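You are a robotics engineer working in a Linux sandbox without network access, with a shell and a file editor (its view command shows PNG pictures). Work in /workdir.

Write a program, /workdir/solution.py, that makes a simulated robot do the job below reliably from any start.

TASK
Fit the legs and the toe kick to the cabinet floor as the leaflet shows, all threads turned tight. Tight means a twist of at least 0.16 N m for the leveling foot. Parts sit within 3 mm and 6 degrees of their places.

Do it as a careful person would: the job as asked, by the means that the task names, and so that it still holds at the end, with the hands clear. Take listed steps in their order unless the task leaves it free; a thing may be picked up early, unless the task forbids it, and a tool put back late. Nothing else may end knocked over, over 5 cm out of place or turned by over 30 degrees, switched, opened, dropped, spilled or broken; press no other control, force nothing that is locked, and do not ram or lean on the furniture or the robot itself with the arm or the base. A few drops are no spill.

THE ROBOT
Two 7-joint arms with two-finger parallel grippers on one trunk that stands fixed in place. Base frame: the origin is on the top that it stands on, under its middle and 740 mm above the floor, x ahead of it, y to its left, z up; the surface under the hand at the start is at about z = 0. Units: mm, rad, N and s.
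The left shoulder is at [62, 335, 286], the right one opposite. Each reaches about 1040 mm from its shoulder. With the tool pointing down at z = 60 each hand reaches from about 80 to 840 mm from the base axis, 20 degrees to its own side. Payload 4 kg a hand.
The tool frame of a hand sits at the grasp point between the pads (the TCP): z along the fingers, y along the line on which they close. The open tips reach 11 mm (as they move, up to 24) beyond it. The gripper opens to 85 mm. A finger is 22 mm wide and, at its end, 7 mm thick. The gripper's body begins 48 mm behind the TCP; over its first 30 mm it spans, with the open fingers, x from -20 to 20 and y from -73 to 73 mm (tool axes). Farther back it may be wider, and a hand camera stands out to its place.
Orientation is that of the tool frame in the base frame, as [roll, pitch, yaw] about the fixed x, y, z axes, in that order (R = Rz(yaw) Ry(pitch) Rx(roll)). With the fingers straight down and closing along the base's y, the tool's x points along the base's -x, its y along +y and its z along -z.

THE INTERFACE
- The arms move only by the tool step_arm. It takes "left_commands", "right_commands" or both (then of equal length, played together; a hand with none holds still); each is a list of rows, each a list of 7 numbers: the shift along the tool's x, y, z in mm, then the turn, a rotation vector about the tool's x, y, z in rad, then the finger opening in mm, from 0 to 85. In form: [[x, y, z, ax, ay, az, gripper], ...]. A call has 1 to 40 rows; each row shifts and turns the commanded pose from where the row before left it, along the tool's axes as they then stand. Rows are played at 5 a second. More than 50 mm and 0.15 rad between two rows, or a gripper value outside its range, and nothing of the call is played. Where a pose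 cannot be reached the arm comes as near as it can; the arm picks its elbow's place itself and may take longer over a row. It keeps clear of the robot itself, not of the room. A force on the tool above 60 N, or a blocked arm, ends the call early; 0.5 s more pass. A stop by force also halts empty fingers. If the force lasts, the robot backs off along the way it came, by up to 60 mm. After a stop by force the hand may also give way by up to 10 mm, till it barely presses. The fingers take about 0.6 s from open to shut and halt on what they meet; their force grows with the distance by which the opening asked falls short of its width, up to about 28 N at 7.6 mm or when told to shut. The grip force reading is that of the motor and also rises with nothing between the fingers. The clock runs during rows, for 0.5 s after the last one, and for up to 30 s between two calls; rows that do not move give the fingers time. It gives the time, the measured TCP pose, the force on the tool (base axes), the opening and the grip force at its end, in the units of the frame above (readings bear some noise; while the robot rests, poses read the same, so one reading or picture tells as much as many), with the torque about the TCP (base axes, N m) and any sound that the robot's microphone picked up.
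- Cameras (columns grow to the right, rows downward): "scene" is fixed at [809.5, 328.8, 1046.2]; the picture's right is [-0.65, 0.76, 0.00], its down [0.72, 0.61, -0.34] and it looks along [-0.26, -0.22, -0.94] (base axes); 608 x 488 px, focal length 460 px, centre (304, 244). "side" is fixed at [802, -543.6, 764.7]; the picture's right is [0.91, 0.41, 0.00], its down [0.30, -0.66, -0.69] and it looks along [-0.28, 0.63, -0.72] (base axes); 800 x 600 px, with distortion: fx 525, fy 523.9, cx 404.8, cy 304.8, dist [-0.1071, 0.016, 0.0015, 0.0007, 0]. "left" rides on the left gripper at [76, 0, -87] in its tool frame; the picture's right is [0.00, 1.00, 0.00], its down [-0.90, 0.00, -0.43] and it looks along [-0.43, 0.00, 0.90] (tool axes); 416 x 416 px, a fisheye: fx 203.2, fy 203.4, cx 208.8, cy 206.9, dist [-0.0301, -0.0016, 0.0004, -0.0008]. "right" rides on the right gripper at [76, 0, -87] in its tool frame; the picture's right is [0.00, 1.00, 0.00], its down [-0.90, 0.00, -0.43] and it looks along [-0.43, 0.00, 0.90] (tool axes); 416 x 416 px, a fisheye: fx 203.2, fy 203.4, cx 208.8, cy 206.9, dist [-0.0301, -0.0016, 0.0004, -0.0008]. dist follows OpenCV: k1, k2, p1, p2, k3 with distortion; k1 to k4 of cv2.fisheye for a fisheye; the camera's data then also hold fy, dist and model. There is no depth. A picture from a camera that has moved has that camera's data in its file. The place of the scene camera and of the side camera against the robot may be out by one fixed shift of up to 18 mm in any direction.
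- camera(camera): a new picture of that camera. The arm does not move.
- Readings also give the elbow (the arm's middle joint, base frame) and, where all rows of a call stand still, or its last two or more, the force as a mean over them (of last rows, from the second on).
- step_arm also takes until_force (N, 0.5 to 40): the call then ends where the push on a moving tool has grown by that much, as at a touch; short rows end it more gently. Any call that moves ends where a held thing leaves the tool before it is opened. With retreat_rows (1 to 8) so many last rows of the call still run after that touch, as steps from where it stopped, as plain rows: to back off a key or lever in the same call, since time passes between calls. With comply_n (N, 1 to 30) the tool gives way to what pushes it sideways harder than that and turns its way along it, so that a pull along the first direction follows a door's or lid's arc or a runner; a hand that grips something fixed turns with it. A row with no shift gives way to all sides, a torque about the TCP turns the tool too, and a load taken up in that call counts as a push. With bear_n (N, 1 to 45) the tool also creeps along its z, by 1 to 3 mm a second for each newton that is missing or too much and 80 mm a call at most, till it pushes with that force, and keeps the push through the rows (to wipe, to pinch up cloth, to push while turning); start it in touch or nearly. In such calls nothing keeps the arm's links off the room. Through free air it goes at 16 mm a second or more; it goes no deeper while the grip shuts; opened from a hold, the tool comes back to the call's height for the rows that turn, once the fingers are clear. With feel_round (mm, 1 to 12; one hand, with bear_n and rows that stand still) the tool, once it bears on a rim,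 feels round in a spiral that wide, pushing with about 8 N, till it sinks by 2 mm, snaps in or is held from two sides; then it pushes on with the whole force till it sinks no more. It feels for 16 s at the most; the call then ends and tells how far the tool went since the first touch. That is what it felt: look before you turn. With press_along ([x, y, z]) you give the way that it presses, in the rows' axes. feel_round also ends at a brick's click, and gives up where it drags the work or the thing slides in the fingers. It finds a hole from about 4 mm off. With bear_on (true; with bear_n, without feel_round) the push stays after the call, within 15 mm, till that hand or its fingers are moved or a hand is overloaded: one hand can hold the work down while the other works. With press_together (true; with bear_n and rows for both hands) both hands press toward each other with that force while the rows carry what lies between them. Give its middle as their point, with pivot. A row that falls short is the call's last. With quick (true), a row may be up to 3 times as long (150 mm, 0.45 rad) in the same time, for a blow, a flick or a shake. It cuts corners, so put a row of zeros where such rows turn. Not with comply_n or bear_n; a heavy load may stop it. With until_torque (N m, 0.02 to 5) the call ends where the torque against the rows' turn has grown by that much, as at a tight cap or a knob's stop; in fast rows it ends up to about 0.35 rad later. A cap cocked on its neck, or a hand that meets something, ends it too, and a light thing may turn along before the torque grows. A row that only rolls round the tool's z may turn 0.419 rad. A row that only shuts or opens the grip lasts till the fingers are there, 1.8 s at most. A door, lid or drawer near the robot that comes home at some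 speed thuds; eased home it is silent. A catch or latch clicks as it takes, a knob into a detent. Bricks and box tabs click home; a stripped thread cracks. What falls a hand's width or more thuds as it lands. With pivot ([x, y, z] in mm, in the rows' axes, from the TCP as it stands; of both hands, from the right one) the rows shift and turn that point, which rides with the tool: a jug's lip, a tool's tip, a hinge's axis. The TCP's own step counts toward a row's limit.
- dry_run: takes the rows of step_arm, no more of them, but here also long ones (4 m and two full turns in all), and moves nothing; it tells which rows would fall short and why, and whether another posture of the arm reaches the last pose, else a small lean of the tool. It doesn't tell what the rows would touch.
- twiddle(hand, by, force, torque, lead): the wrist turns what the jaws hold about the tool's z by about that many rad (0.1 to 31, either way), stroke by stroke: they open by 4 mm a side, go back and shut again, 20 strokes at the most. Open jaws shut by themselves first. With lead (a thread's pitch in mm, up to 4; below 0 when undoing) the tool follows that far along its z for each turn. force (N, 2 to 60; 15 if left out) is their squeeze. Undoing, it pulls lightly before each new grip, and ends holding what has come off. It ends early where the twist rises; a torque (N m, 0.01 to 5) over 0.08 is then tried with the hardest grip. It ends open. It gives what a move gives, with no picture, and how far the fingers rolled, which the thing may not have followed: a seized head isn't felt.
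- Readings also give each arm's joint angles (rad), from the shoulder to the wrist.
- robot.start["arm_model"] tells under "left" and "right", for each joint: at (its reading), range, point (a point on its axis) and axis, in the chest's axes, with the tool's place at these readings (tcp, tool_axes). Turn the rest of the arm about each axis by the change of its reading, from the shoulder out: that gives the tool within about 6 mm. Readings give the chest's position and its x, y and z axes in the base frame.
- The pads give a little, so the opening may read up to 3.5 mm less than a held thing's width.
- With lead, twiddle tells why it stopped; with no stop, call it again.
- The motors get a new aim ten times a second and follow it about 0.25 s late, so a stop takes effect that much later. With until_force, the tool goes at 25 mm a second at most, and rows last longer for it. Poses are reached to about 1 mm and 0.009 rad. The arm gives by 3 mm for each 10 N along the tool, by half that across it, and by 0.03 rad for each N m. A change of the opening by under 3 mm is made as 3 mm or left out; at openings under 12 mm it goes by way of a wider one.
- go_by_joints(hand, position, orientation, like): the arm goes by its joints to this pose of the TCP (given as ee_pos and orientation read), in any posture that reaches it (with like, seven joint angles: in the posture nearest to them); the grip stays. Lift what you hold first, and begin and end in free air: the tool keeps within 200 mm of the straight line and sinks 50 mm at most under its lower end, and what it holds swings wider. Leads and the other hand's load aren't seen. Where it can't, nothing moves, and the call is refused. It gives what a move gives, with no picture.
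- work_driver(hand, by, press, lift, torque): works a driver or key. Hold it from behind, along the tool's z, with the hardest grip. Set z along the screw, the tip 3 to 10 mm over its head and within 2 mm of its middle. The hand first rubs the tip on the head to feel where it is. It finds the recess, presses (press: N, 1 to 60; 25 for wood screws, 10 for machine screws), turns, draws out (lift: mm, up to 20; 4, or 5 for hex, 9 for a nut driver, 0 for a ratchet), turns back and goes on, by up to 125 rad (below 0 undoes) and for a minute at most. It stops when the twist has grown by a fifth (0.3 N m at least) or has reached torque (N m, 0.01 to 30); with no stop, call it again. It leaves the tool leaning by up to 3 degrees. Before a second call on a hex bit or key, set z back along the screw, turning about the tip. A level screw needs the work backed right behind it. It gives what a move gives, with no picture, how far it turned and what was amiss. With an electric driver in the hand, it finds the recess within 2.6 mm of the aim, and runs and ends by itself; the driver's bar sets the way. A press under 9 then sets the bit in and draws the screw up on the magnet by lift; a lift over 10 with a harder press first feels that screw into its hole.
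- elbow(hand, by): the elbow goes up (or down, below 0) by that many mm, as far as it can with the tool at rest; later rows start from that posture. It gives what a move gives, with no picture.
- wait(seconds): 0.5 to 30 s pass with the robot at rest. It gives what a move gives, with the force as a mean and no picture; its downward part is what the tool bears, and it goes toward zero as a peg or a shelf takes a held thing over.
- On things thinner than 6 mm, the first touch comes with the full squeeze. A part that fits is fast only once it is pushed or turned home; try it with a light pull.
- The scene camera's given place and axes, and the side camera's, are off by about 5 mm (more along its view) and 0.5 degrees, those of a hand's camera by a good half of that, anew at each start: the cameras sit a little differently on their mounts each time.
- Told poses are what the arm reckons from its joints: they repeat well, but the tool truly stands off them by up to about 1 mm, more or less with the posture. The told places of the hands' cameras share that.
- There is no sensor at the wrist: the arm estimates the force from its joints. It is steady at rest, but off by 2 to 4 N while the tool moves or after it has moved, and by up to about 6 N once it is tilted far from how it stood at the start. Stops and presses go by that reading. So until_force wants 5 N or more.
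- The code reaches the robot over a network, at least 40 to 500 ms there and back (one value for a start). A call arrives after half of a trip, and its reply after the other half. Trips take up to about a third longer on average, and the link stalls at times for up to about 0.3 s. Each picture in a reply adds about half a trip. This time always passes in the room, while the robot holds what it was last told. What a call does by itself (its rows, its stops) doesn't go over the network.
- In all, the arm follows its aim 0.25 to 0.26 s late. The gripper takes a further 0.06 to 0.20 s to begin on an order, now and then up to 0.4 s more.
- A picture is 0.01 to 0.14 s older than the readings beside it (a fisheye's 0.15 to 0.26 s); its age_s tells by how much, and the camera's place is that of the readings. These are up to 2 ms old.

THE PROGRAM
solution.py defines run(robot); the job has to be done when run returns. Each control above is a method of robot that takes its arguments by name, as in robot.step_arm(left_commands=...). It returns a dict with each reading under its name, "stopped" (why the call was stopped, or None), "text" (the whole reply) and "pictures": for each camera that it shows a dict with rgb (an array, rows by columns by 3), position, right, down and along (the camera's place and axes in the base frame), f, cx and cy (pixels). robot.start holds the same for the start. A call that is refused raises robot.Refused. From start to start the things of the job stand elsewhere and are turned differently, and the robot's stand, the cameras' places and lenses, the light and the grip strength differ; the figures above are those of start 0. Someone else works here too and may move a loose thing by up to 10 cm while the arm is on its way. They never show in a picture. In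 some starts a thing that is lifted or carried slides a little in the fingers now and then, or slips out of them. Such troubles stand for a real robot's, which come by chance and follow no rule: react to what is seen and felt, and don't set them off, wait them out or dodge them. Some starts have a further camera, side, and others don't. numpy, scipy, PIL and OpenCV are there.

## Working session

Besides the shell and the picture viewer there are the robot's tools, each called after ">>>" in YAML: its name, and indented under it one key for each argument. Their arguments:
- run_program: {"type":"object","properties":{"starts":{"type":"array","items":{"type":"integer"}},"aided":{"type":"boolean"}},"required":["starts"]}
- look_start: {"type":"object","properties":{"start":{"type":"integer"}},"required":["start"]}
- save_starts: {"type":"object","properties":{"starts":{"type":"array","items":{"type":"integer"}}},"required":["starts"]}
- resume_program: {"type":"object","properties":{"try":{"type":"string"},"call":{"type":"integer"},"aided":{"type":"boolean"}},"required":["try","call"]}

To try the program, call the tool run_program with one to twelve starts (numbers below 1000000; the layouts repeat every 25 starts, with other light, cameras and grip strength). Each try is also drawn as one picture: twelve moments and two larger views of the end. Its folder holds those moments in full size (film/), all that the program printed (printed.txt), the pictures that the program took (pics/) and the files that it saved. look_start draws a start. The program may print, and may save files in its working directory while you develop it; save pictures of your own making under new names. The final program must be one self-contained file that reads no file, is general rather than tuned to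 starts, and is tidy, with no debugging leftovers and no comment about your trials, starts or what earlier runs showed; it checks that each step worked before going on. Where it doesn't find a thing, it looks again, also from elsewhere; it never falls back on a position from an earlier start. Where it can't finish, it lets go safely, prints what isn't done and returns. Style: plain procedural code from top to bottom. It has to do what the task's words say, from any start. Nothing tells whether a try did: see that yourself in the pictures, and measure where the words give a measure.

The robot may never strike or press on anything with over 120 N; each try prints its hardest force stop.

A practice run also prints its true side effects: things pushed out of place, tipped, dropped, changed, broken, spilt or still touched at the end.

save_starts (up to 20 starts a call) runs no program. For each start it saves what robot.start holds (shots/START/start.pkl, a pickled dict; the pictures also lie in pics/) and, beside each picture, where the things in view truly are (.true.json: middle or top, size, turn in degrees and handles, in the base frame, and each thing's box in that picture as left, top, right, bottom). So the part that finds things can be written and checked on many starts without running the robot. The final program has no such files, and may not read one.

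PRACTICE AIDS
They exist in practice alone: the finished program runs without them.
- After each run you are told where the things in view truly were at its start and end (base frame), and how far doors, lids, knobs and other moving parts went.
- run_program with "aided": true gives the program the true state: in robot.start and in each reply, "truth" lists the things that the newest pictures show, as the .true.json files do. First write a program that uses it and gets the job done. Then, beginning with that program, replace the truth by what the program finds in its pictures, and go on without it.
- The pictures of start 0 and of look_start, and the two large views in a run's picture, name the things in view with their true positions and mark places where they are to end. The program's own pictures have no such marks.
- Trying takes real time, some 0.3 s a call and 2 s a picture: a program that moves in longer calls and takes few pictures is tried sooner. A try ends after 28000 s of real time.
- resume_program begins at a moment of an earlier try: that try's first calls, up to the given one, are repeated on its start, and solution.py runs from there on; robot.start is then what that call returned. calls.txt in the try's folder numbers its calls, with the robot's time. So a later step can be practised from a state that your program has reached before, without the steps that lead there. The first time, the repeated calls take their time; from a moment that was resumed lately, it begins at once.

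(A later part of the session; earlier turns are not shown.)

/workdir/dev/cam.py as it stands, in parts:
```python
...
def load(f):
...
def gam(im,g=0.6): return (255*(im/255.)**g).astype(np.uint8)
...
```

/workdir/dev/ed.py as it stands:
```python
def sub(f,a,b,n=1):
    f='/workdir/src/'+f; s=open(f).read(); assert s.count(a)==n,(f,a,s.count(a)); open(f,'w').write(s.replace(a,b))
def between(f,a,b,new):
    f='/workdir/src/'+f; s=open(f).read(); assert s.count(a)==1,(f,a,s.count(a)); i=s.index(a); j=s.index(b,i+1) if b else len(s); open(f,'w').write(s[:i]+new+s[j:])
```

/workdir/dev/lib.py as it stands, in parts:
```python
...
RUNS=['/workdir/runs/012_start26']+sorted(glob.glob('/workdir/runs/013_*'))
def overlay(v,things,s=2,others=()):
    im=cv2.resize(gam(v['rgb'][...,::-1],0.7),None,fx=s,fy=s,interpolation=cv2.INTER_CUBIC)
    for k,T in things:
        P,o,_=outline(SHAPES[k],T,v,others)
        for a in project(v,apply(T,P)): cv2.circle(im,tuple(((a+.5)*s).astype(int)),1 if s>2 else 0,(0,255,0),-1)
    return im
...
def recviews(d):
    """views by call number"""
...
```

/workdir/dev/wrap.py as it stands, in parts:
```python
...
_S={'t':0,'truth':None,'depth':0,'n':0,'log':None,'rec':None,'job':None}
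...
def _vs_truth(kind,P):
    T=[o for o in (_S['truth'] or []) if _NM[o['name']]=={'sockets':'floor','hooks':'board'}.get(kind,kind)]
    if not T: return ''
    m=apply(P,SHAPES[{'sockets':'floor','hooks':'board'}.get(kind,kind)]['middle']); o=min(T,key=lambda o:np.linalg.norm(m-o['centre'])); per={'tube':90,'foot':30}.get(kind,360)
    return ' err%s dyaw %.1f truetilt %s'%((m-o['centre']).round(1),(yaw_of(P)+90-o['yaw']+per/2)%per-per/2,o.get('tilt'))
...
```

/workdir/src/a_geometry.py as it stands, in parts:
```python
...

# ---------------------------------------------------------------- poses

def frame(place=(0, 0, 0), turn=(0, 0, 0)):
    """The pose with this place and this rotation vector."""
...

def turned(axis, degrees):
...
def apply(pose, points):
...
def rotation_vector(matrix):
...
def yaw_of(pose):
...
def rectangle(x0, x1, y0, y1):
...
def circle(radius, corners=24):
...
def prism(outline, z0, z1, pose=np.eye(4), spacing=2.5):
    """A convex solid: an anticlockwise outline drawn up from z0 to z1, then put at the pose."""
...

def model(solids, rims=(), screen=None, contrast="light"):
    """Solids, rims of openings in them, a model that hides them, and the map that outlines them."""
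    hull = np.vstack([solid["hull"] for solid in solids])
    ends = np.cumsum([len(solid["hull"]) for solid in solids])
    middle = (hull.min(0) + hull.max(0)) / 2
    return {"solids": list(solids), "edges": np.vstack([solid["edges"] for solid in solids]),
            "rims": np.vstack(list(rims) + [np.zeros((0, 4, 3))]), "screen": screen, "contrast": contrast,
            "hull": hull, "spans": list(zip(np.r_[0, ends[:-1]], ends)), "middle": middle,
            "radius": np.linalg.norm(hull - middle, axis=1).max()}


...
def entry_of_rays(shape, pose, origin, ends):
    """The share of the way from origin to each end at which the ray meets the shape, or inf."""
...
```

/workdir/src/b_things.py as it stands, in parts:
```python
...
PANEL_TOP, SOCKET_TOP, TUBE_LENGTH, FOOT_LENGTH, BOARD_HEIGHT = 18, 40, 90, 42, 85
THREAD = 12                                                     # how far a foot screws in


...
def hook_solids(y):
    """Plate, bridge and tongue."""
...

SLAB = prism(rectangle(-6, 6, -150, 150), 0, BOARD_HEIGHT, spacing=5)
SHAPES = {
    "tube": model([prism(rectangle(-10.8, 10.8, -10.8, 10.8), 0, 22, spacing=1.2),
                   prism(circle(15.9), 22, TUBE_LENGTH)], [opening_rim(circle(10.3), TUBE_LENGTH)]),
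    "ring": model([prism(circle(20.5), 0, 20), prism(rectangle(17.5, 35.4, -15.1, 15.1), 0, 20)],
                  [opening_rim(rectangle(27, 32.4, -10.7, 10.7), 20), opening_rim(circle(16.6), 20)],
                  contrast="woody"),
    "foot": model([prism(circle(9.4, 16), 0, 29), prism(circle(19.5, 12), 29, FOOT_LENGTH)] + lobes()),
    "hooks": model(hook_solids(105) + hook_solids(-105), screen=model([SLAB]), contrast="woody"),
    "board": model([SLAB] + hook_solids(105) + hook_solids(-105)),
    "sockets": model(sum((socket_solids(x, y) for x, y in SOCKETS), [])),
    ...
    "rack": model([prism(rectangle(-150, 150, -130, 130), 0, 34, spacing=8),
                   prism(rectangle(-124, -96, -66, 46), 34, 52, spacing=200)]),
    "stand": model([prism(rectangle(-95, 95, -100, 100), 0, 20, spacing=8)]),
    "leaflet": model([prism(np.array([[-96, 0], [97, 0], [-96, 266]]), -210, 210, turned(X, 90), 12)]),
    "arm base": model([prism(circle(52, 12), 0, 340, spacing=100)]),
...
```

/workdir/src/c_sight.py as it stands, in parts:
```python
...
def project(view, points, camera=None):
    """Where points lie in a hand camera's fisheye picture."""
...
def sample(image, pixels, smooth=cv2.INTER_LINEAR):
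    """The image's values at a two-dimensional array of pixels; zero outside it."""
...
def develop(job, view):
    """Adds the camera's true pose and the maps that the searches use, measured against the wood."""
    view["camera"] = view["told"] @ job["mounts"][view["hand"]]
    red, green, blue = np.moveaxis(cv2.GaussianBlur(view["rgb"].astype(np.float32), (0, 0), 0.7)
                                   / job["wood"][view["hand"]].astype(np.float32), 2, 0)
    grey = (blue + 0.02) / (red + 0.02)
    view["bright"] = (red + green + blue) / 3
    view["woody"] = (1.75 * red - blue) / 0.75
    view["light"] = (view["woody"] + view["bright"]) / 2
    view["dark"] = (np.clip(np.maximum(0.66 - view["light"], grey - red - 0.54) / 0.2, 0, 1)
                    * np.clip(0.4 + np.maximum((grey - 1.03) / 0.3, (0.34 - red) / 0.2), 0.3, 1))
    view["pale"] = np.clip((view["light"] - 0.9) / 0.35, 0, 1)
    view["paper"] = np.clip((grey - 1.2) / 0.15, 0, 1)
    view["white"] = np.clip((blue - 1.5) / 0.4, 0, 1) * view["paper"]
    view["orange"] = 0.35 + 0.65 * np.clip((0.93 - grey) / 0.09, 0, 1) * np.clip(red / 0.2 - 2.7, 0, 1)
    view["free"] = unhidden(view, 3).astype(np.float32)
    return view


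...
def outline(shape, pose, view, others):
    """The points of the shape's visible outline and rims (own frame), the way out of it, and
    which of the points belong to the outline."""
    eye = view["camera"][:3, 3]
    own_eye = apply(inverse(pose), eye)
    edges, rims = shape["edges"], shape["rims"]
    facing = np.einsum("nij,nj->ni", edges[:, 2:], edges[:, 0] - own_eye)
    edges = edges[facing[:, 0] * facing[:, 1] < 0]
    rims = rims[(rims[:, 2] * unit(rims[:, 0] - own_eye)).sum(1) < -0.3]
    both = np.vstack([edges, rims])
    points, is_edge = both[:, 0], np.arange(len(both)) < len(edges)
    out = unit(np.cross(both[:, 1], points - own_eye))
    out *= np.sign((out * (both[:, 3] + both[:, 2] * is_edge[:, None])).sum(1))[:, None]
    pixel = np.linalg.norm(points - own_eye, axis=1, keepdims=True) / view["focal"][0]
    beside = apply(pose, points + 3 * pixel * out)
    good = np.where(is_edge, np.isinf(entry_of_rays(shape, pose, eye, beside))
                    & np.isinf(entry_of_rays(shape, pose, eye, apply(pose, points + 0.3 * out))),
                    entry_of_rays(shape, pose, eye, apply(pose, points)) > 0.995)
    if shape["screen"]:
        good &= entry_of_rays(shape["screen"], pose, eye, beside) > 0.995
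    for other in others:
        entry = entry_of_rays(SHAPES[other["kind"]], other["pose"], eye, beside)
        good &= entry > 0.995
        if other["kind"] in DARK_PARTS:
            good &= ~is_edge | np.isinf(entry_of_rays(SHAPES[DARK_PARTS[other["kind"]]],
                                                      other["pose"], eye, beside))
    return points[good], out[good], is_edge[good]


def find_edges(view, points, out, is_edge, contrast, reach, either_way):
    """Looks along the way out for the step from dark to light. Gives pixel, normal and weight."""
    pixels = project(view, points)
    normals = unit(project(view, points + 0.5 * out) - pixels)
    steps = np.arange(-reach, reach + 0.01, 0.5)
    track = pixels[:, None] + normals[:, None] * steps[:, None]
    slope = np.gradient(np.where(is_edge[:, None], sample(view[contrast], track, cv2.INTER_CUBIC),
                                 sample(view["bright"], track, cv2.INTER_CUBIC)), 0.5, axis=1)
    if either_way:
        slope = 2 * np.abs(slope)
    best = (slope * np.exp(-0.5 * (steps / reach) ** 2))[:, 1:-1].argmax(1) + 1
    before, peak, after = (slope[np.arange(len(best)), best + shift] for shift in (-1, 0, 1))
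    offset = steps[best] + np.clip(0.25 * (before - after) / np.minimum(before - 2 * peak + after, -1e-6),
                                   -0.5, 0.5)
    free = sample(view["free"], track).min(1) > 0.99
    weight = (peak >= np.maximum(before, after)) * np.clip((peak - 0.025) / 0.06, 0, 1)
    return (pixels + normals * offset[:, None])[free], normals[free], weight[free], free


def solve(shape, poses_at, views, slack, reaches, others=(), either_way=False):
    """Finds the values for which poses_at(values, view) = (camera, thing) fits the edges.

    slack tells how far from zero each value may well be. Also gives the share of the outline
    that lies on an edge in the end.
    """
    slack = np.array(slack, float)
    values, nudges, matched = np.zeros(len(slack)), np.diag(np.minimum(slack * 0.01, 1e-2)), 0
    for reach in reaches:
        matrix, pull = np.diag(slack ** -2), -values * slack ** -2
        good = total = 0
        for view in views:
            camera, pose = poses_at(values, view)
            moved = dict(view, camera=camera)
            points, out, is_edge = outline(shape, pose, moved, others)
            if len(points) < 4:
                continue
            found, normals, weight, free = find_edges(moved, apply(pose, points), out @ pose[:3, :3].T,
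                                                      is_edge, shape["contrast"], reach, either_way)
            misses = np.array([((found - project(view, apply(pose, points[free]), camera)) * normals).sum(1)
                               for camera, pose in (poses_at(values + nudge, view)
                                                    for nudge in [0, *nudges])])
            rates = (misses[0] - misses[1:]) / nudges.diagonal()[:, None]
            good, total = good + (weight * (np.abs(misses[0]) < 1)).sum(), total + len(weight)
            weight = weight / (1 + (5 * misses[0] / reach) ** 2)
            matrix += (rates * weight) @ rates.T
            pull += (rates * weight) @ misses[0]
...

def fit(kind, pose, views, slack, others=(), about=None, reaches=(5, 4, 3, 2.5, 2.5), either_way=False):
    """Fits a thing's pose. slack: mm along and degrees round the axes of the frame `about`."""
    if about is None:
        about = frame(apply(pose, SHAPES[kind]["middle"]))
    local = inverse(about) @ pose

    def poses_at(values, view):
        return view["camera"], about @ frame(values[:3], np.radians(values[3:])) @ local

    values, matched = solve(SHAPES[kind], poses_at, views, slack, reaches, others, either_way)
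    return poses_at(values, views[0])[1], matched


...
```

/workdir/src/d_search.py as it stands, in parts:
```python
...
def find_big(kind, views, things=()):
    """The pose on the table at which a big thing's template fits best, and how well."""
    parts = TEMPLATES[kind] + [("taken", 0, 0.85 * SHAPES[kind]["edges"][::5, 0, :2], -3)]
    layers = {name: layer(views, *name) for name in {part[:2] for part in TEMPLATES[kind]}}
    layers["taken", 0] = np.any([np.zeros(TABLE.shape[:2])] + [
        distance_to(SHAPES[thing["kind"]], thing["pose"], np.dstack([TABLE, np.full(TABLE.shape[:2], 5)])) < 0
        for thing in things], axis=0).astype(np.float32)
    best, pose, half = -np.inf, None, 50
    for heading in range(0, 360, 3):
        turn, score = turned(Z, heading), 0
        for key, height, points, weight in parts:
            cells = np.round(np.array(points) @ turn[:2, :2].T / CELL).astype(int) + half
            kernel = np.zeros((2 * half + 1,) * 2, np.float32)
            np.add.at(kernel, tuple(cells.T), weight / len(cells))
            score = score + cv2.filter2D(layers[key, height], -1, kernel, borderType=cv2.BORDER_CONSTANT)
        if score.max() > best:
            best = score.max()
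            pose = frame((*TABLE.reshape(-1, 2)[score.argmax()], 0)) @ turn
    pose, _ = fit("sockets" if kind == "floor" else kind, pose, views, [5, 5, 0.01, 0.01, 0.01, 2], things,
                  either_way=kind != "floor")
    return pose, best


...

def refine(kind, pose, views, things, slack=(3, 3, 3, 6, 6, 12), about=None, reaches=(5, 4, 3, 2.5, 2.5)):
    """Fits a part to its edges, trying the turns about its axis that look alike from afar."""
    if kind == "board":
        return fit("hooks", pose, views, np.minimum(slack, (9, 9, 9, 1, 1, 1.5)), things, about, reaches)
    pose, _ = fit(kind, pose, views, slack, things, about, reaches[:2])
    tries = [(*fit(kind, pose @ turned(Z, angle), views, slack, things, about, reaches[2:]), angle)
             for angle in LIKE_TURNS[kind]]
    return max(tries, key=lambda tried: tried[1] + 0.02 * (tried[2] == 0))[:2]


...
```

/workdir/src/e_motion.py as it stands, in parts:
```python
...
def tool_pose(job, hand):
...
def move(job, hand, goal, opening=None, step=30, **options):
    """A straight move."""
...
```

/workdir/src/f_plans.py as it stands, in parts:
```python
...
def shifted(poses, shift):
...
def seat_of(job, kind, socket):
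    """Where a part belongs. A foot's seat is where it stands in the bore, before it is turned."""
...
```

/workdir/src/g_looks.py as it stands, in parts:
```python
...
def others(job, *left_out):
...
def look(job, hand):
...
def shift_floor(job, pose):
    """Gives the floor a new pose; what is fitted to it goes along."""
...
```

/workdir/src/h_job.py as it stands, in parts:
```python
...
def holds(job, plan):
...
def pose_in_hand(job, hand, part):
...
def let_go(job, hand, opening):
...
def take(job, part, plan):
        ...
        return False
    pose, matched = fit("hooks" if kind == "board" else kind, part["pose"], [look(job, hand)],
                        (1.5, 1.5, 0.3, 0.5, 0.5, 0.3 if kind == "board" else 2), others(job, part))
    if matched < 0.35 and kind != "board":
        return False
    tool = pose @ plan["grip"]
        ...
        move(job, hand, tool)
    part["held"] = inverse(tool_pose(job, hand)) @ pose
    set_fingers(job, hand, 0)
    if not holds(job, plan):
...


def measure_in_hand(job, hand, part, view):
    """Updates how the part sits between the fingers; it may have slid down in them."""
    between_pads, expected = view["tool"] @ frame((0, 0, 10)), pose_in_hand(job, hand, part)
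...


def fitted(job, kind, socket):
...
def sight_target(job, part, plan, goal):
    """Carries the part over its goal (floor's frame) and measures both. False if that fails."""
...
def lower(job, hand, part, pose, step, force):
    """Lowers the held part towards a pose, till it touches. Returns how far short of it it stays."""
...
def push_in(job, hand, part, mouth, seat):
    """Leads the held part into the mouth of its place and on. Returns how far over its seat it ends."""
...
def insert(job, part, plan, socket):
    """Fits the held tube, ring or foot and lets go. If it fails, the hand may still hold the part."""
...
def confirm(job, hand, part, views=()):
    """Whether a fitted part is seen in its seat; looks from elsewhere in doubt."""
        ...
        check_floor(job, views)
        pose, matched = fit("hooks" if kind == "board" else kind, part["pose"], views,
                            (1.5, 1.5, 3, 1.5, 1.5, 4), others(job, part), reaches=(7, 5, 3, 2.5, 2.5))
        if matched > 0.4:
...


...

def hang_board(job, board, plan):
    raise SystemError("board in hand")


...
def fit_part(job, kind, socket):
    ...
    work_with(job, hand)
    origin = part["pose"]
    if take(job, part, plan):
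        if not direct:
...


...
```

>>> resume_program:
  try: "017_start27"
  call: 367
  aided: true

```text
start 27: the program ran to its end; ended at 1020 s after 9 calls; force stops 0; side effects: lg kick is still touched; picture: runs/018_start27/film.png
truly, at the start (base frame, mm): cabinet floor middle [462.0, 11.0, 23.0], turned 91.0 degrees; leg tube middle [211.0, -316.0, 45.0], turned -72.0 degrees; leg tube middle [617.0, -249.0, 45.0], turned -176.0 degrees; leg tube middle [420.0, -302.0, 49.0], turned 90.0 degrees; leg tube middle [354.0, -396.0, 45.0], turned 11.0 degrees; toe kick ring middle [547.0, 440.0, 44.0], turned 90.0 degrees; toe kick ring middle [462.0, 440.0, 44.0], turned 90.0 degrees; toe kick board middle [335.0, 345.0, 77.0], turned 90.0 degrees; leveling foot middle [233.0, 347.0, 21.0], turned 81.0 degrees; leveling foot middle [482.0, 526.0, 21.0], turned -3.0 degrees; leveling foot middle [583.0, 568.0, 21.0], turned -86.0 degrees; leveling foot middle [465.0, 355.0, 27.0], turned 90.0 degrees; cabinet leg leaflet middle [181.0, -8.0, 133.0], turned 86.0 degrees; foot rack middle [450.0, 355.0, 26.0], turned 90.0 degrees; leg stand middle [464.0, -256.0, 10.0], turned 90.0 degrees
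truly, at the end (base frame, mm): cabinet floor middle [461.0, 12.0, 23.0], turned 91.0 degrees; leg tube middle [390.0, -94.0, 63.0], turned -89.0 degrees; leg tube middle [532.0, 118.0, 63.0], turned -88.0 degrees; leg tube middle [388.0, 116.0, 63.0], turned -180.0 degrees; leg tube middle [535.0, -93.0, 63.0], turned 0.0 degrees; toe kick ring middle [542.0, -92.0, 50.0], turned 90.0 degrees; toe kick ring middle [540.0, 118.0, 50.0], turned 91.0 degrees; toe kick board middle [573.0, 12.0, 85.0], turned 90.0 degrees; leveling foot middle [388.0, 116.0, 101.0], turned 31.0 degrees; leveling foot middle [390.0, -94.0, 101.0], turned -71.0 degrees; leveling foot middle [535.0, -93.0, 101.0], turned -105.0 degrees; leveling foot middle [532.0, 118.0, 101.0], turned 78.0 degrees; leg stand middle [464.0, -256.0, 10.0], turned 90.0 degrees; foot rack middle [450.0, 355.0, 26.0], turned 90.0 degrees; cabinet leg leaflet middle [181.0, -8.0, 133.0], turned 86.0 degrees
resume /workdir/runs/017_start27/job_367.pkl 0.6
time 1019.8 calls 376 cpu 2
```

```bash
cd /workdir; cut -c1-200 runs/018_start27/log.txt; cd dev; cat >> lib.py <<'EOF'
def loadjob(d,n=None):
    f=sorted(glob.glob(f'/workdir/runs/*{d}*/job_{n or "*"}.pkl'),key=lambda f:int(f.split('job_')[1][:-4]))[-1]
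    return pickle.load(open(f,'rb'))
EOF
cat > t11.py <<'EOF'
from lib import *
job=loadjob('018_'); V=recviews('018_'); board,plan=job['dev']; ims=[]
for n,v in V.items():
    develop(job,v); B=v['tool']@board['held']
    im=overlay(v,[('board',B)]+[(t['kind'],t['pose']) for t in job['things'] if t['kind']=='ring'],s=3)
    raw=cv2.resize(gam(v['rgb'][...,::-1],0.7),None,fx=3,fy=3,interpolation=cv2.INTER_CUBIC)
    ims.append(np.vstack([raw[80:830,400:850],im[80:830,400:850]]))
cv2.imwrite('/tmp/a.png',np.hstack(ims))
EOF
python3 t11.py
```

```text
[1008.7 #367] plan<left w12 o36 cost0.9 lean0> (338.8 344.1 112.1|y-0.3 t1.4) (462.2 11.5 -0.0|y0.6 t0.0)
[1009.7 #368]   * step_arm left {} p [341.8 344.7 193.1] F [-0.8  0.2 -4. ] w 12.0 dt1.0
[1013.4 #369]   * go_by_joints left {} p [577.9  42.3 243.7] F [ 0.2  1.9 -3.4] w 12.0 dt3.7
[1014.3 #370]   * step_arm left {} p [578.   43.7 225.5] F [-0.2  0.1 -3.8] w 12.0 dt0.9
[1014.3 #371]   refine board 1 (576.9 43.8 152.8|y1.2 t0.2) m0.14 d [ 0.   0.4 -0.1]  err[-0.7 -0.3 -1.7] dyaw 0.2 truetilt 1
[1014.3 #371]   refine board 1 (576.9 44.0 152.3|y1.2 t0.2) m0.20 d [ 0.   0.5 -0.7]  err[-0.8 -0.1 -2.2] dyaw 0.2 truetilt 1
[1014.3 #371]   refine board 1 (576.9 42.5 148.1|y1.0 t0.4) m0.15 d [-0.  -0.9  0.2]  err[-0.8 -1.3 -6.4] dyaw -0.0 truetilt 1
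[1014.3 #371]   refine board 1 (576.9 43.1 143.0|y0.8 t0.2) m0.03 d [-0.  -0.3  0.1]  err[ -0.8  -0.8 -11.5] dyaw -0.2 truetilt 1
[1014.3 #371]   refine board 1 (576.9 40.8 143.4|y0.9 t0.2) m0.18 d [ 0.  -2.6  2.5]  err[ -0.7  -3.1 -11.1] dyaw -0.1 truetilt 1
[1014.3 #371] < measure_in_hand  left board(576.9 43.4 152.9|y0.9 t0.2) view => (576.9 43.4 152.9|y0.9 t0.2)
[1014.3 #371] fit sockets 1 (461.7 10.7 0.0|y0.4 t0.0) m0.72 d [-0.4 -0.8  0. ]  err[ 0.7 -1.3  0. ] dyaw -0.6 truetilt 0
[1016.2 #372]   * step_arm left {} p [589.7  11.4 200.1] F [-0.6  1.8 -2.1] w 12.0 dt1.9
[1018.6 #373]   * step_arm left {} p [590.7  12.3 114.5] F [-1.3 -0.3 -0.8] w 12.0 dt2.4
[1019.8 #375]   * step_arm left {} p [577.7  11.2 113.3] F [-0.4  0.1 -2.1] w 12.0 dt1.2
```

View /tmp/a.png

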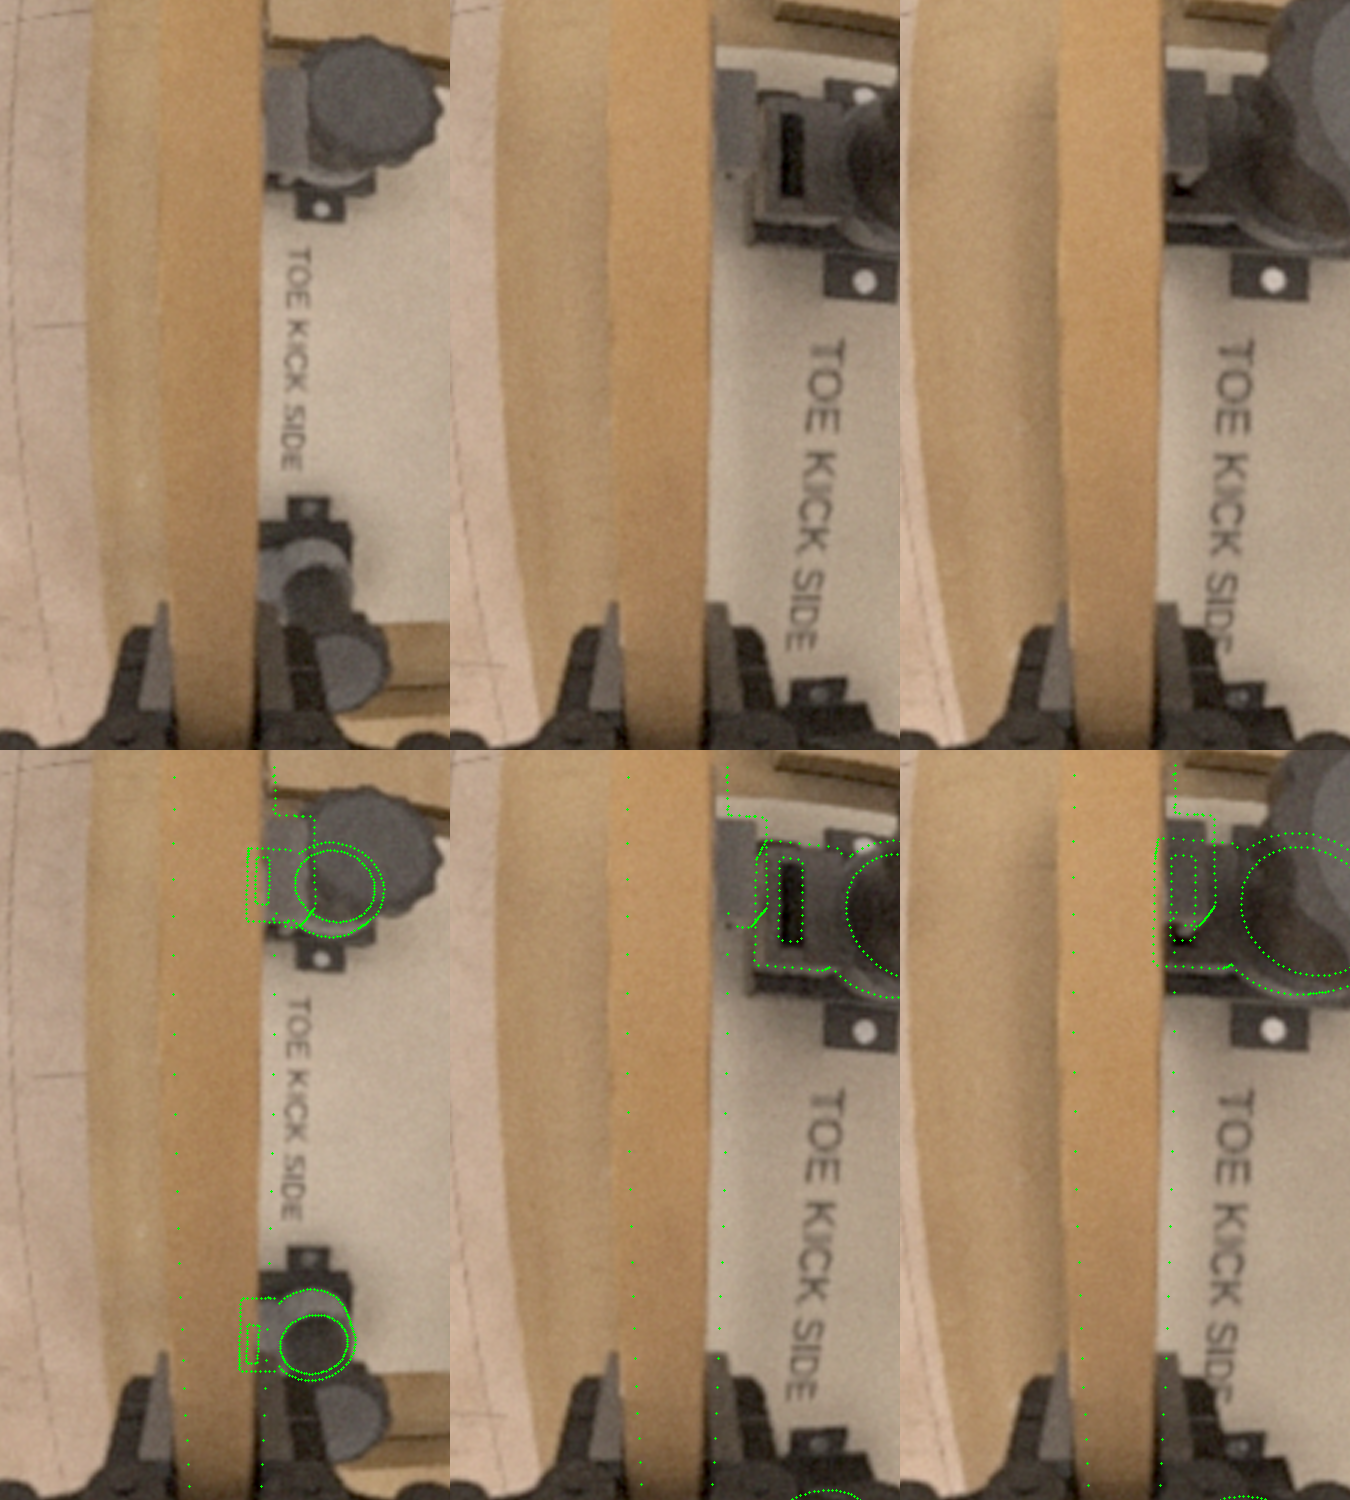

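```bash
cd /workdir/dev; export PYTHONPATH=/workdir/dev; cat > /tmp/e.py <<'EOF'
from ed import *
sub('c_sight.py','''    view["bright"] = (red + green + blue) / 3
''','''    view["bright"], view["blue"] = (red + green + blue) / 3, blue
''')
sub('b_things.py','''    "board": model([SLAB] + hook_solids(105) + hook_solids(-105)),''','''    "board": model([SLAB] + hook_solids(105) + hook_solids(-105), contrast="blue"),''')
EOF
python3 /tmp/e.py; cat > t11.py <<'EOF'
from lib import *
job=loadjob('018_'); V=recviews('018_'); board,plan=job['dev']; ims=[]
print(plan['grip'],board['held'])
for n,v in V.items():
    develop(job,v); B=v['tool']@inverse(plan['grip'])
    B,m=fit('board',B,[v],(3,1,2,.3,1,.5),others(job,board),v['tool']@frame((0,0,10)),either_way=True)
    D=inverse(v['tool'])@B@plan['grip']; print(n,m,D[:3,3],np.degrees(rotation_vector(D)))
    F,m=fit('sockets',job['floor']['pose'],[v],(3,3,.01,.01,.01,1),others(job,job['floor'])); print('  floor',F[:3,3],yaw_of(F),m)
    R=[]
    for t in job['things']:
        if t['kind']=='ring':
            P,m=fit('ring',t['pose'],[v],(1,1,.2,.2,.2,2),others(job,t)); R.append(('ring',P)); L=inverse(F)@P; print('  ring',apply(L,(29.7,0,20)),round(yaw_of(L),1),m, apply(inverse(F)@t['pose'],(29.7,0,20)))
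    im=overlay(v,[('board',B)],s=3,others=others(job,board))
    for k,P in R:
        t=min([t for t in job['things'] if t['kind']=='ring'],key=lambda t:np.linalg.norm(t['pose']-P))
        for a in project(v,apply(P,outline(SHAPES[k],P,v,others(job,t))[0])): cv2.circle(im,tuple(((a+.5)*3).astype(int)),1,(0,255,255),-1)
    ims.append(im[20:750,420:850])
cv2.imwrite('/tmp/a.png',np.hstack(ims))
EOF
python3 t11.py
```

```text
Traceback (most recent call last):
  File "/workdir/dev/t11.py", line 1, in <module>
    from lib import *
  File "/workdir/dev/lib.py", line 2, in <module>
    for _f in sorted(glob.glob('/workdir/src/[a-z]_*.py')): exec(compile(open(_f).read(),_f,'exec'))
                                                            ~~~~^^^^^^^^^^^^^^^^^^^^^^^^^^^^^^^^^^^^
  File "/workdir/src/a_geometry.py", line 12, in <module>
    import cv2
ModuleNotFoundError: No module named 'cv2'
```

View /tmp/a.png

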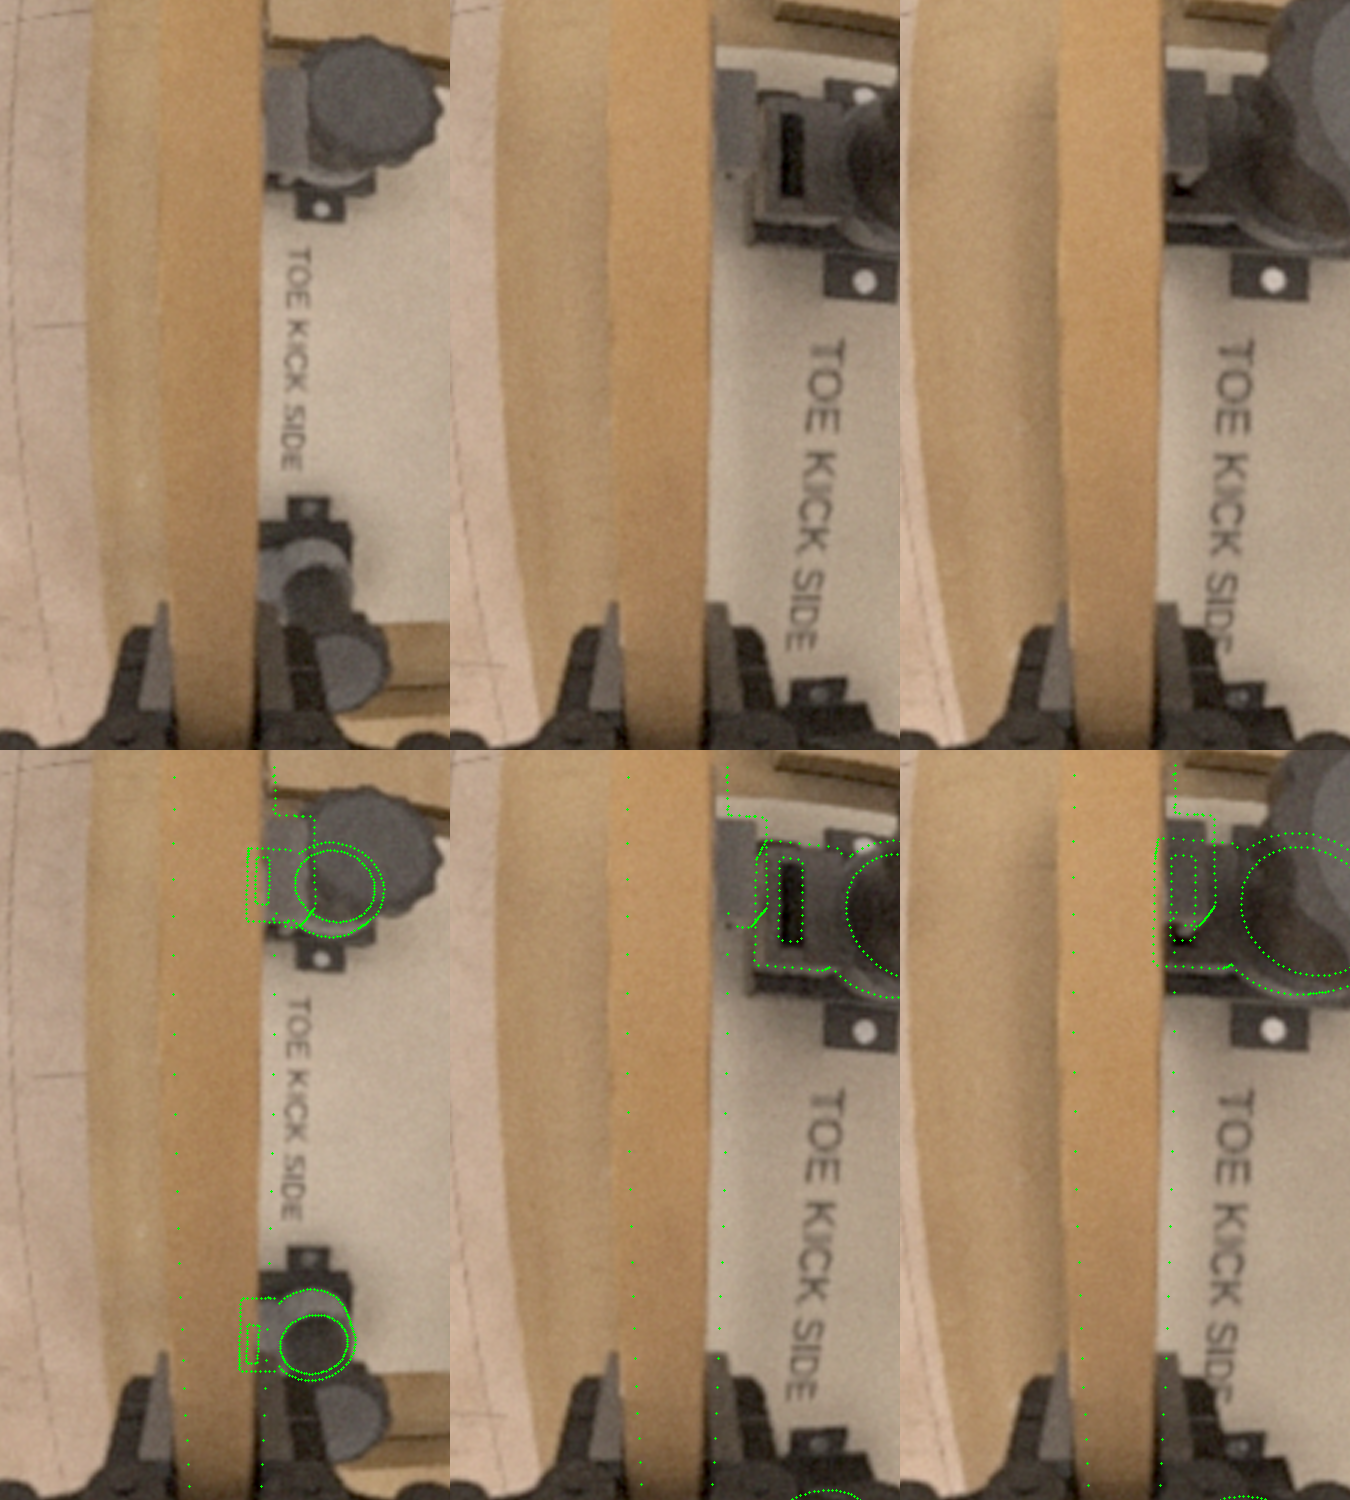

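```bash
cd /workdir/dev; python3 t11.py && python3 -c "
import cv2; im=cv2.imread('/tmp/a.png'); cv2.imwrite('/tmp/b.png',im[:420])"
```

```text
[[-0.  -1.  -0.   0. ]
 [-1.   0.   0.  -0. ]
 [ 0.   0.  -1.  72.3]
 [ 0.   0.   0.   1. ]] [[ 0.   -1.   -0.    0.39]
 [-1.   -0.   -0.    1.02]
 [ 0.    0.   -1.   72.59]
 [ 0.    0.    0.    1.  ]]
4 0.70423573 [-1.76 -0.68 -0.82] [0.   0.26 0.07]
  floor [461.68  10.62   0.  ] 0.386618946248187 0.7063929
  ring [101.36 105.33  60.08] -0.6 0.55846435 [102.25 105.38  60.07]
  ring [ 101.05 -104.27   59.72] -0.8 0.5136507 [ 102.18 -104.75   59.71]
7 0.6460371 [-1.03 -0.84 -0.68] [-0.03  0.27  0.03]
  floor [460.69  10.69   0.  ] 0.23976472913928026 0.10452452
  ring [102.97 105.57  60.07] -0.4 0.0 [102.97 105.57  60.07]
  ring [ 103.39 -104.55   59.71] -0.6 0.0 [ 103.44 -104.56   59.71]
9 0.8703675 [-1.71 -0.52 -1.31] [-0.08  0.35 -0.02]
  floor [461.74  10.7    0.  ] 0.41290755111440064 0.0
  ring [102.25 105.25  60.07] -0.6 0.0 [102.25 105.25  60.07]
  ring [ 102.08 -104.88   59.71] -0.8 0.0 [ 102.08 -104.88   59.71]
```

View /tmp/b.png

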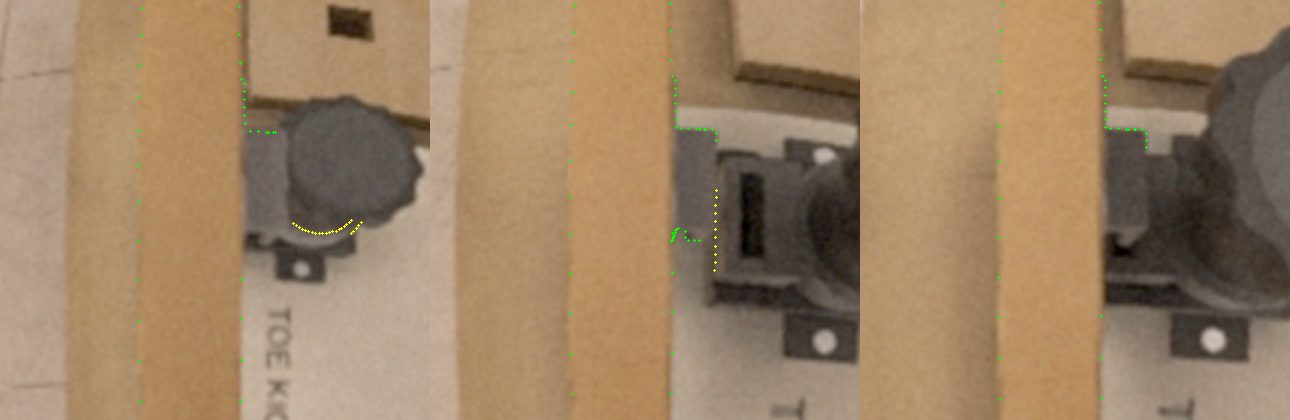

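```bash
cd /workdir/dev; cat > t12.py <<'EOF'
from lib import *
def tr(v,k='toe kick board'): return [o for o in v['truth'] if o['name']==k]
for d,n in (('017_start27',355),('017_start30',419),('017_start31',360)):
    job=loadjob(d,n); V=recviews(d); vs=[develop(job,v) for m,v in V.items() if m>n]; b=[t for t in job['things'] if t['kind']=='board'][0]; o=tr(vs[0])[0]
    for name,views in (('inspect',vs[:2]),('pre',vs[2:3])):
        for k,e in (('hooks',False),('board',True)):
            P,m=fit(k,b['pose'],views,(3,3,3,1,1,1.5),others(job,b),either_way=e)
            print(d,name,k,'m%.2f'%m,apply(P,SHAPES['board']['middle'])-o['centre'],np.degrees(rotation_vector(P)))
EOF
python3 t12.py
```

```text
017_start27 inspect hooks m0.54 [ 1.44 -0.08 -2.22] [ 0.23  0.86 -0.36]
017_start27 inspect board m0.62 [ 1.58 -1.65 -2.3 ] [-0.13 -0.78 -0.17]
017_start27 pre hooks m0.58 [ 1.28  0.03 -1.76] [-0.3   1.08 -0.1 ]
017_start27 pre board m0.68 [ 1.45  0.98 -1.78] [-0.11 -0.16 -0.13]
017_start30 inspect hooks m0.70 [-0.67  0.   -4.39] [ 0.07 -0.01 -0.15]
017_start30 inspect board m0.81 [-0.14 -0.49 -3.64] [ 0.15 -0.46 -0.11]
017_start30 pre hooks m0.63 [-0.43 -1.92 -2.32] [ 0.08  0.07 -0.07]
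017_start30 pre board m0.81 [-0.4  -0.78 -1.05] [-0.96 -0.17 -0.05]
017_start31 inspect hooks m0.60 [ 1.29  1.16 -3.31] [ 0.09  0.36 -0.21]
017_start31 inspect board m0.62 [ 1.95  1.47 -2.22] [ 0.89 -0.6   0.1 ]
017_start31 pre hooks m0.54 [ 2.03  0.84 -2.41] [ 0.24  0.35 -0.09]
017_start31 pre board m0.73 [ 2.28  1.69 -1.24] [-0.37 -0.6  -0.24]
```

```bash
cd /workdir/dev; cat > /tmp/e.py <<'EOF'
import sys; sys.path.insert(0,'/workdir/dev')
from ed import *
# either_way becomes a property of the shape
sub('a_geometry.py','''def model(solids, rims=(), screen=None, contrast="light"):
    """Solids, rims of openings in them, a model that hides them, and the map that outlines them."""''','''def model(solids, rims=(), contrast="light", dark=True):
    """Solids, rims of openings in them, the map that outlines them, and whether they are dark in it."""''')
sub('a_geometry.py','"screen": screen, "contrast": contrast,','"contrast": contrast, "dark": dark,')
sub('b_things.py','''SLAB = prism(rectangle(-6, 6, -150, 150), 0, BOARD_HEIGHT, spacing=5)
''','')
sub('b_things.py','''    "hooks": model(hook_solids(105) + hook_solids(-105), screen=model([SLAB]), contrast="woody"),
    "board": model([SLAB] + hook_solids(105) + hook_solids(-105), contrast="blue"),''','''    "hooks": model(hook_solids(105) + hook_solids(-105)),
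    "board": model([prism(rectangle(-6, 6, -150, 150), 0, BOARD_HEIGHT, spacing=4)]
                   + hook_solids(105) + hook_solids(-105), contrast="blue", dark=False),''')
sub('b_things.py','34, 52, spacing=200)]),','34, 52, spacing=200)], dark=False),')
sub('b_things.py','0, 20, spacing=8)]),','0, 20, spacing=8)], dark=False),')
sub('b_things.py','turned(X, 90), 12)]),','turned(X, 90), 12)],\n                     dark=False),')
sub('c_sight.py','''    if shape["screen"]:
        good &= entry_of_rays(shape["screen"], pose, eye, beside) > 0.995
''','')
sub('c_sight.py','def find_edges(view, points, out, is_edge, contrast, reach, either_way):','def find_edges(view, shape, points, out, is_edge, reach):')
sub('c_sight.py','sample(view[contrast], track','sample(view[shape["contrast"]], track')
sub('c_sight.py','    if either_way:','    if not shape["dark"]:')
sub('c_sight.py','others=(), either_way=False):','others=()):')
sub('c_sight.py','''find_edges(moved, apply(pose, points), out @ pose[:3, :3].T,
                                                      is_edge, shape["contrast"], reach, either_way)''','''find_edges(moved, shape, apply(pose, points),
                                                      out @ pose[:3, :3].T, is_edge, reach)''')
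sub('c_sight.py',', 2.5, 2.5), either_way=False):',', 2.5, 2.5)):')
sub('c_sight.py','reaches, others, either_way)','reaches, others)')
sub('d_search.py''','''things,
                  either_way=kind != "floor")''','things)')
sub('d_search.py','return fit("hooks", pose, views, np.minimum(slack, (9, 9, 9, 1, 1, 1.5)), things, about, reaches)','return fit(kind, pose, views, np.minimum(slack, (9, 9, 9, 0.2, 0.2, 1.5)), things, about, reaches)')
sub('h_job.py','''    pose, matched = fit("hooks" if kind == "board" else kind, part["pose"], [look(job, hand)],
                        (1.5, 1.5, 0.3, 0.5, 0.5, 0.3 if kind == "board" else 2), others(job, part))
    if matched < 0.35 and kind != "board":
''','''    slack = (1.5, 1.5, 0.3, 0.05, 0.05, 0.3) if kind == "board" else (1.5, 1.5, 0.3, 0.5, 0.5, 2)
    pose, matched = fit(kind, part["pose"], [look(job, hand)], slack, others(job, part))
    if matched < 0.35:
''')
sub('h_job.py','''    part["held"] = inverse(tool_pose(job, hand)) @ pose
    set_fingers''','''    miss = (inverse(tool) @ tool_pose(job, hand))[:3, 3]
    part["held"] = frame(-miss * (1, 0, 1)) @ inverse(plan["grip"])      # the pads centre it
    set_fingers''')
sub('h_job.py','''fit("hooks" if kind == "board" else kind, part["pose"], views,
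                            (1.5, 1.5, 3, 1.5, 1.5, 4), others''','''fit(kind, part["pose"], views,
                            (1.5, 1.5, 3, 1.5, 1.5, 4), others''')
sub('h_job.py','''        measure_in_hand(job, hand, part, view)
        if check''','''        if part["kind"] != "board":
            measure_in_hand(job, hand, part, view)
        if check''')
between('h_job.py','def hang_board(','# ------','''def slots_of(job):
    return np.array([apply(fitted(job, "ring", socket)["pose"], SLOT) for socket in (0, 1)])


def stand_board(job, board, plan):
    """Stands the held board on the panel before the rings, which levels it, and measures it there
    against the ring that the camera sees. Returns that ring's socket, or None."""
    hand, front = plan["hand"], seat_of(job, "board", 0) @ frame((12, 0, 0))
    for height in (pose_in_hand(job, hand, board)[2, 3] - PANEL_TOP, 30):
        if move(job, hand, shifted(front, Z * height) @ inverse(board["held"]), step=12):
            return None
    if lower(job, hand, board, shifted(front, -Z * 12), 2, 6) > 35 or not holds(job, plan):
        return None
    view = look(job, hand)
    board["pose"] = frame((*board["pose"][:2, 3], PANEL_TOP)) @ turned(Z, yaw_of(board["pose"]))
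    about = board["pose"] @ frame((0, 0, 70))
    tries = [fit("board", board["pose"] @ frame((0, along, 0)), [view], (0.7, 3, 0.5, 0.05, 0.1, 0.3),
                 others(job, board), about) for along in (0, -5, 5, -10, 10)]
    board["pose"] = max(tries, key=lambda tried: tried[1])[0]
    board["held"] = inverse(view["tool"]) @ board["pose"]
    socket = np.linalg.norm(slots_of(job) - view["camera"][:3, 3], axis=1).argmin()
    ring = fitted(job, "ring", socket)
    pose, matched = fit("ring", ring["pose"], [view], (1, 1, 0.1, 0.1, 0.1, 1), others(job, ring))
    if matched > 0.3:
        shift_floor(job, shifted(job["floor"]["pose"], apply(pose, SLOT) - slots_of(job)[socket]))
    return socket


def hang_board(job, board, plan):
    """Hooks the held board into the rings and lets go. If it fails, the hand may still hold it."""
    hand = plan["hand"]
    if sight_target(job, board, plan, inverse(job["floor"]["pose"]) @ plan["goal"]) is None:
        return False
    for twist in (0, 0.3, -0.3, 0.6, -0.6, 0):
        socket = stand_board(job, board, plan)
        if socket is None:
            break
        slots = slots_of(job)
        along = slots[0] - slots[1]
        heading = np.degrees(np.arctan2(-along[0], along[1]))
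        tongue = (-13.7, np.linalg.norm(along) / 2 * (1 - 2 * socket), 0)
        seat = frame((*slots[socket, :2], PANEL_TOP)) @ turned(Z, heading + twist) @ frame(np.negative(tongue))
        move(job, hand, shifted(tool_pose(job, hand), Z * (TONGUE + 7)), step=8)
        if push_in(job, hand, board, shifted(seat, Z * TONGUE), seat) < 3 and holds(job, plan):
            board["pose"], board["socket"] = seat, 0
            let_go(job, hand, plan["release"])
            return True
        move(job, hand, shifted(seat, Z * 32) @ inverse(board["held"]), step=5)
    if holds(job, plan):
        move(job, hand, seat_of(job, "board", 0) @ frame((12, 0, 32)) @ inverse(board["held"]), step=12)
        move(job, hand, shifted(tool_pose(job, hand), Z * 110), step=15)
    return False


''')
sub('b_things.py','''THREAD = 12                                                     # how far a foot screws in
''','''THREAD, TONGUE = 12, 14.5           # how far a foot screws in, and a tongue goes into its slot
SLOT = (29.7, 0, 20)                # the mouth of a ring's slot
''')
sub('h_job.py','''    origin = part["pose"]
''','''    if kind == "board":
        for ring in (fitted(job, "ring", socket) for socket in (0, 1)):
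            confirm(job, hand, ring)
    origin = part["pose"]
''')
EOF
python3 /tmp/e.py; sed -i "s/{'sockets':'floor','hooks':'board'}/{'sockets':'floor'}/g" wrap.py; cat > x3.py <<'EOF'
def experiment(job):
    board,plan=job['dev']; hand=plan['hand']; _S['verbose']=True
    shift_floor(job,job['floor']['pose'])
    for t in job['things']: t['pose']=frame(t['pose'][:3,3],rotation_vector(t['pose']))
    board['held']=inverse(plan['grip'])
    r=hang_board(job,board,plan)
    if r: confirm(job,hand,board,[look(job,hand)])
    raise SystemExit
EOF
cd ..; ./mk.sh dev/wrap.py dev/x3.py
```

```text
(no output)
```

>>> resume_program:
  try: "017_start27"
  call: 367
  aided: true

```text
start 27: the program ran to its end; ended at 1037 s after 20 calls; force stops 0; side effects: none; picture: runs/019_start27/film.png
truly, at the start (base frame, mm): cabinet floor middle [462.0, 11.0, 23.0], turned 91.0 degrees; leg tube middle [211.0, -316.0, 45.0], turned -72.0 degrees; leg tube middle [617.0, -249.0, 45.0], turned -176.0 degrees; leg tube middle [420.0, -302.0, 49.0], turned 90.0 degrees; leg tube middle [354.0, -396.0, 45.0], turned 11.0 degrees; toe kick ring middle [547.0, 440.0, 44.0], turned 90.0 degrees; toe kick ring middle [462.0, 440.0, 44.0], turned 90.0 degrees; toe kick board middle [335.0, 345.0, 77.0], turned 90.0 degrees; leveling foot middle [233.0, 347.0, 21.0], turned 81.0 degrees; leveling foot middle [482.0, 526.0, 21.0], turned -3.0 degrees; leveling foot middle [583.0, 568.0, 21.0], turned -86.0 degrees; leveling foot middle [465.0, 355.0, 27.0], turned 90.0 degrees; cabinet leg leaflet middle [181.0, -8.0, 133.0], turned 86.0 degrees; foot rack middle [450.0, 355.0, 26.0], turned 90.0 degrees; leg stand middle [464.0, -256.0, 10.0],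 turned 90.0 degrees
truly, at the end (base frame, mm): cabinet floor middle [461.0, 12.0, 23.0], turned 91.0 degrees; leg tube middle [390.0, -94.0, 63.0], turned -89.0 degrees; leg tube middle [532.0, 118.0, 63.0], turned -88.0 degrees; leg tube middle [388.0, 116.0, 63.0], turned -180.0 degrees; leg tube middle [535.0, -93.0, 63.0], turned 0.0 degrees; toe kick ring middle [542.0, -93.0, 51.0], turned 90.0 degrees; toe kick ring middle [540.0, 117.0, 50.0], turned 90.0 degrees; toe kick board middle [573.0, 12.0, 62.0], turned 90.0 degrees; leveling foot middle [388.0, 116.0, 101.0], turned 31.0 degrees; leveling foot middle [390.0, -94.0, 101.0], turned -71.0 degrees; leveling foot middle [535.0, -93.0, 101.0], turned -105.0 degrees; leveling foot middle [532.0, 118.0, 101.0], turned 78.0 degrees; foot rack middle [450.0, 355.0, 26.0], turned 90.0 degrees; leg stand middle [464.0, -256.0, 10.0], turned 90.0 degrees; cabinet leg leaflet middle [181.0, -8.0, 133.0], turned 86.0 degrees
resume /workdir/runs/017_start27/job_367.pkl 0.6
time 1037.2 calls 387 cpu 1
```

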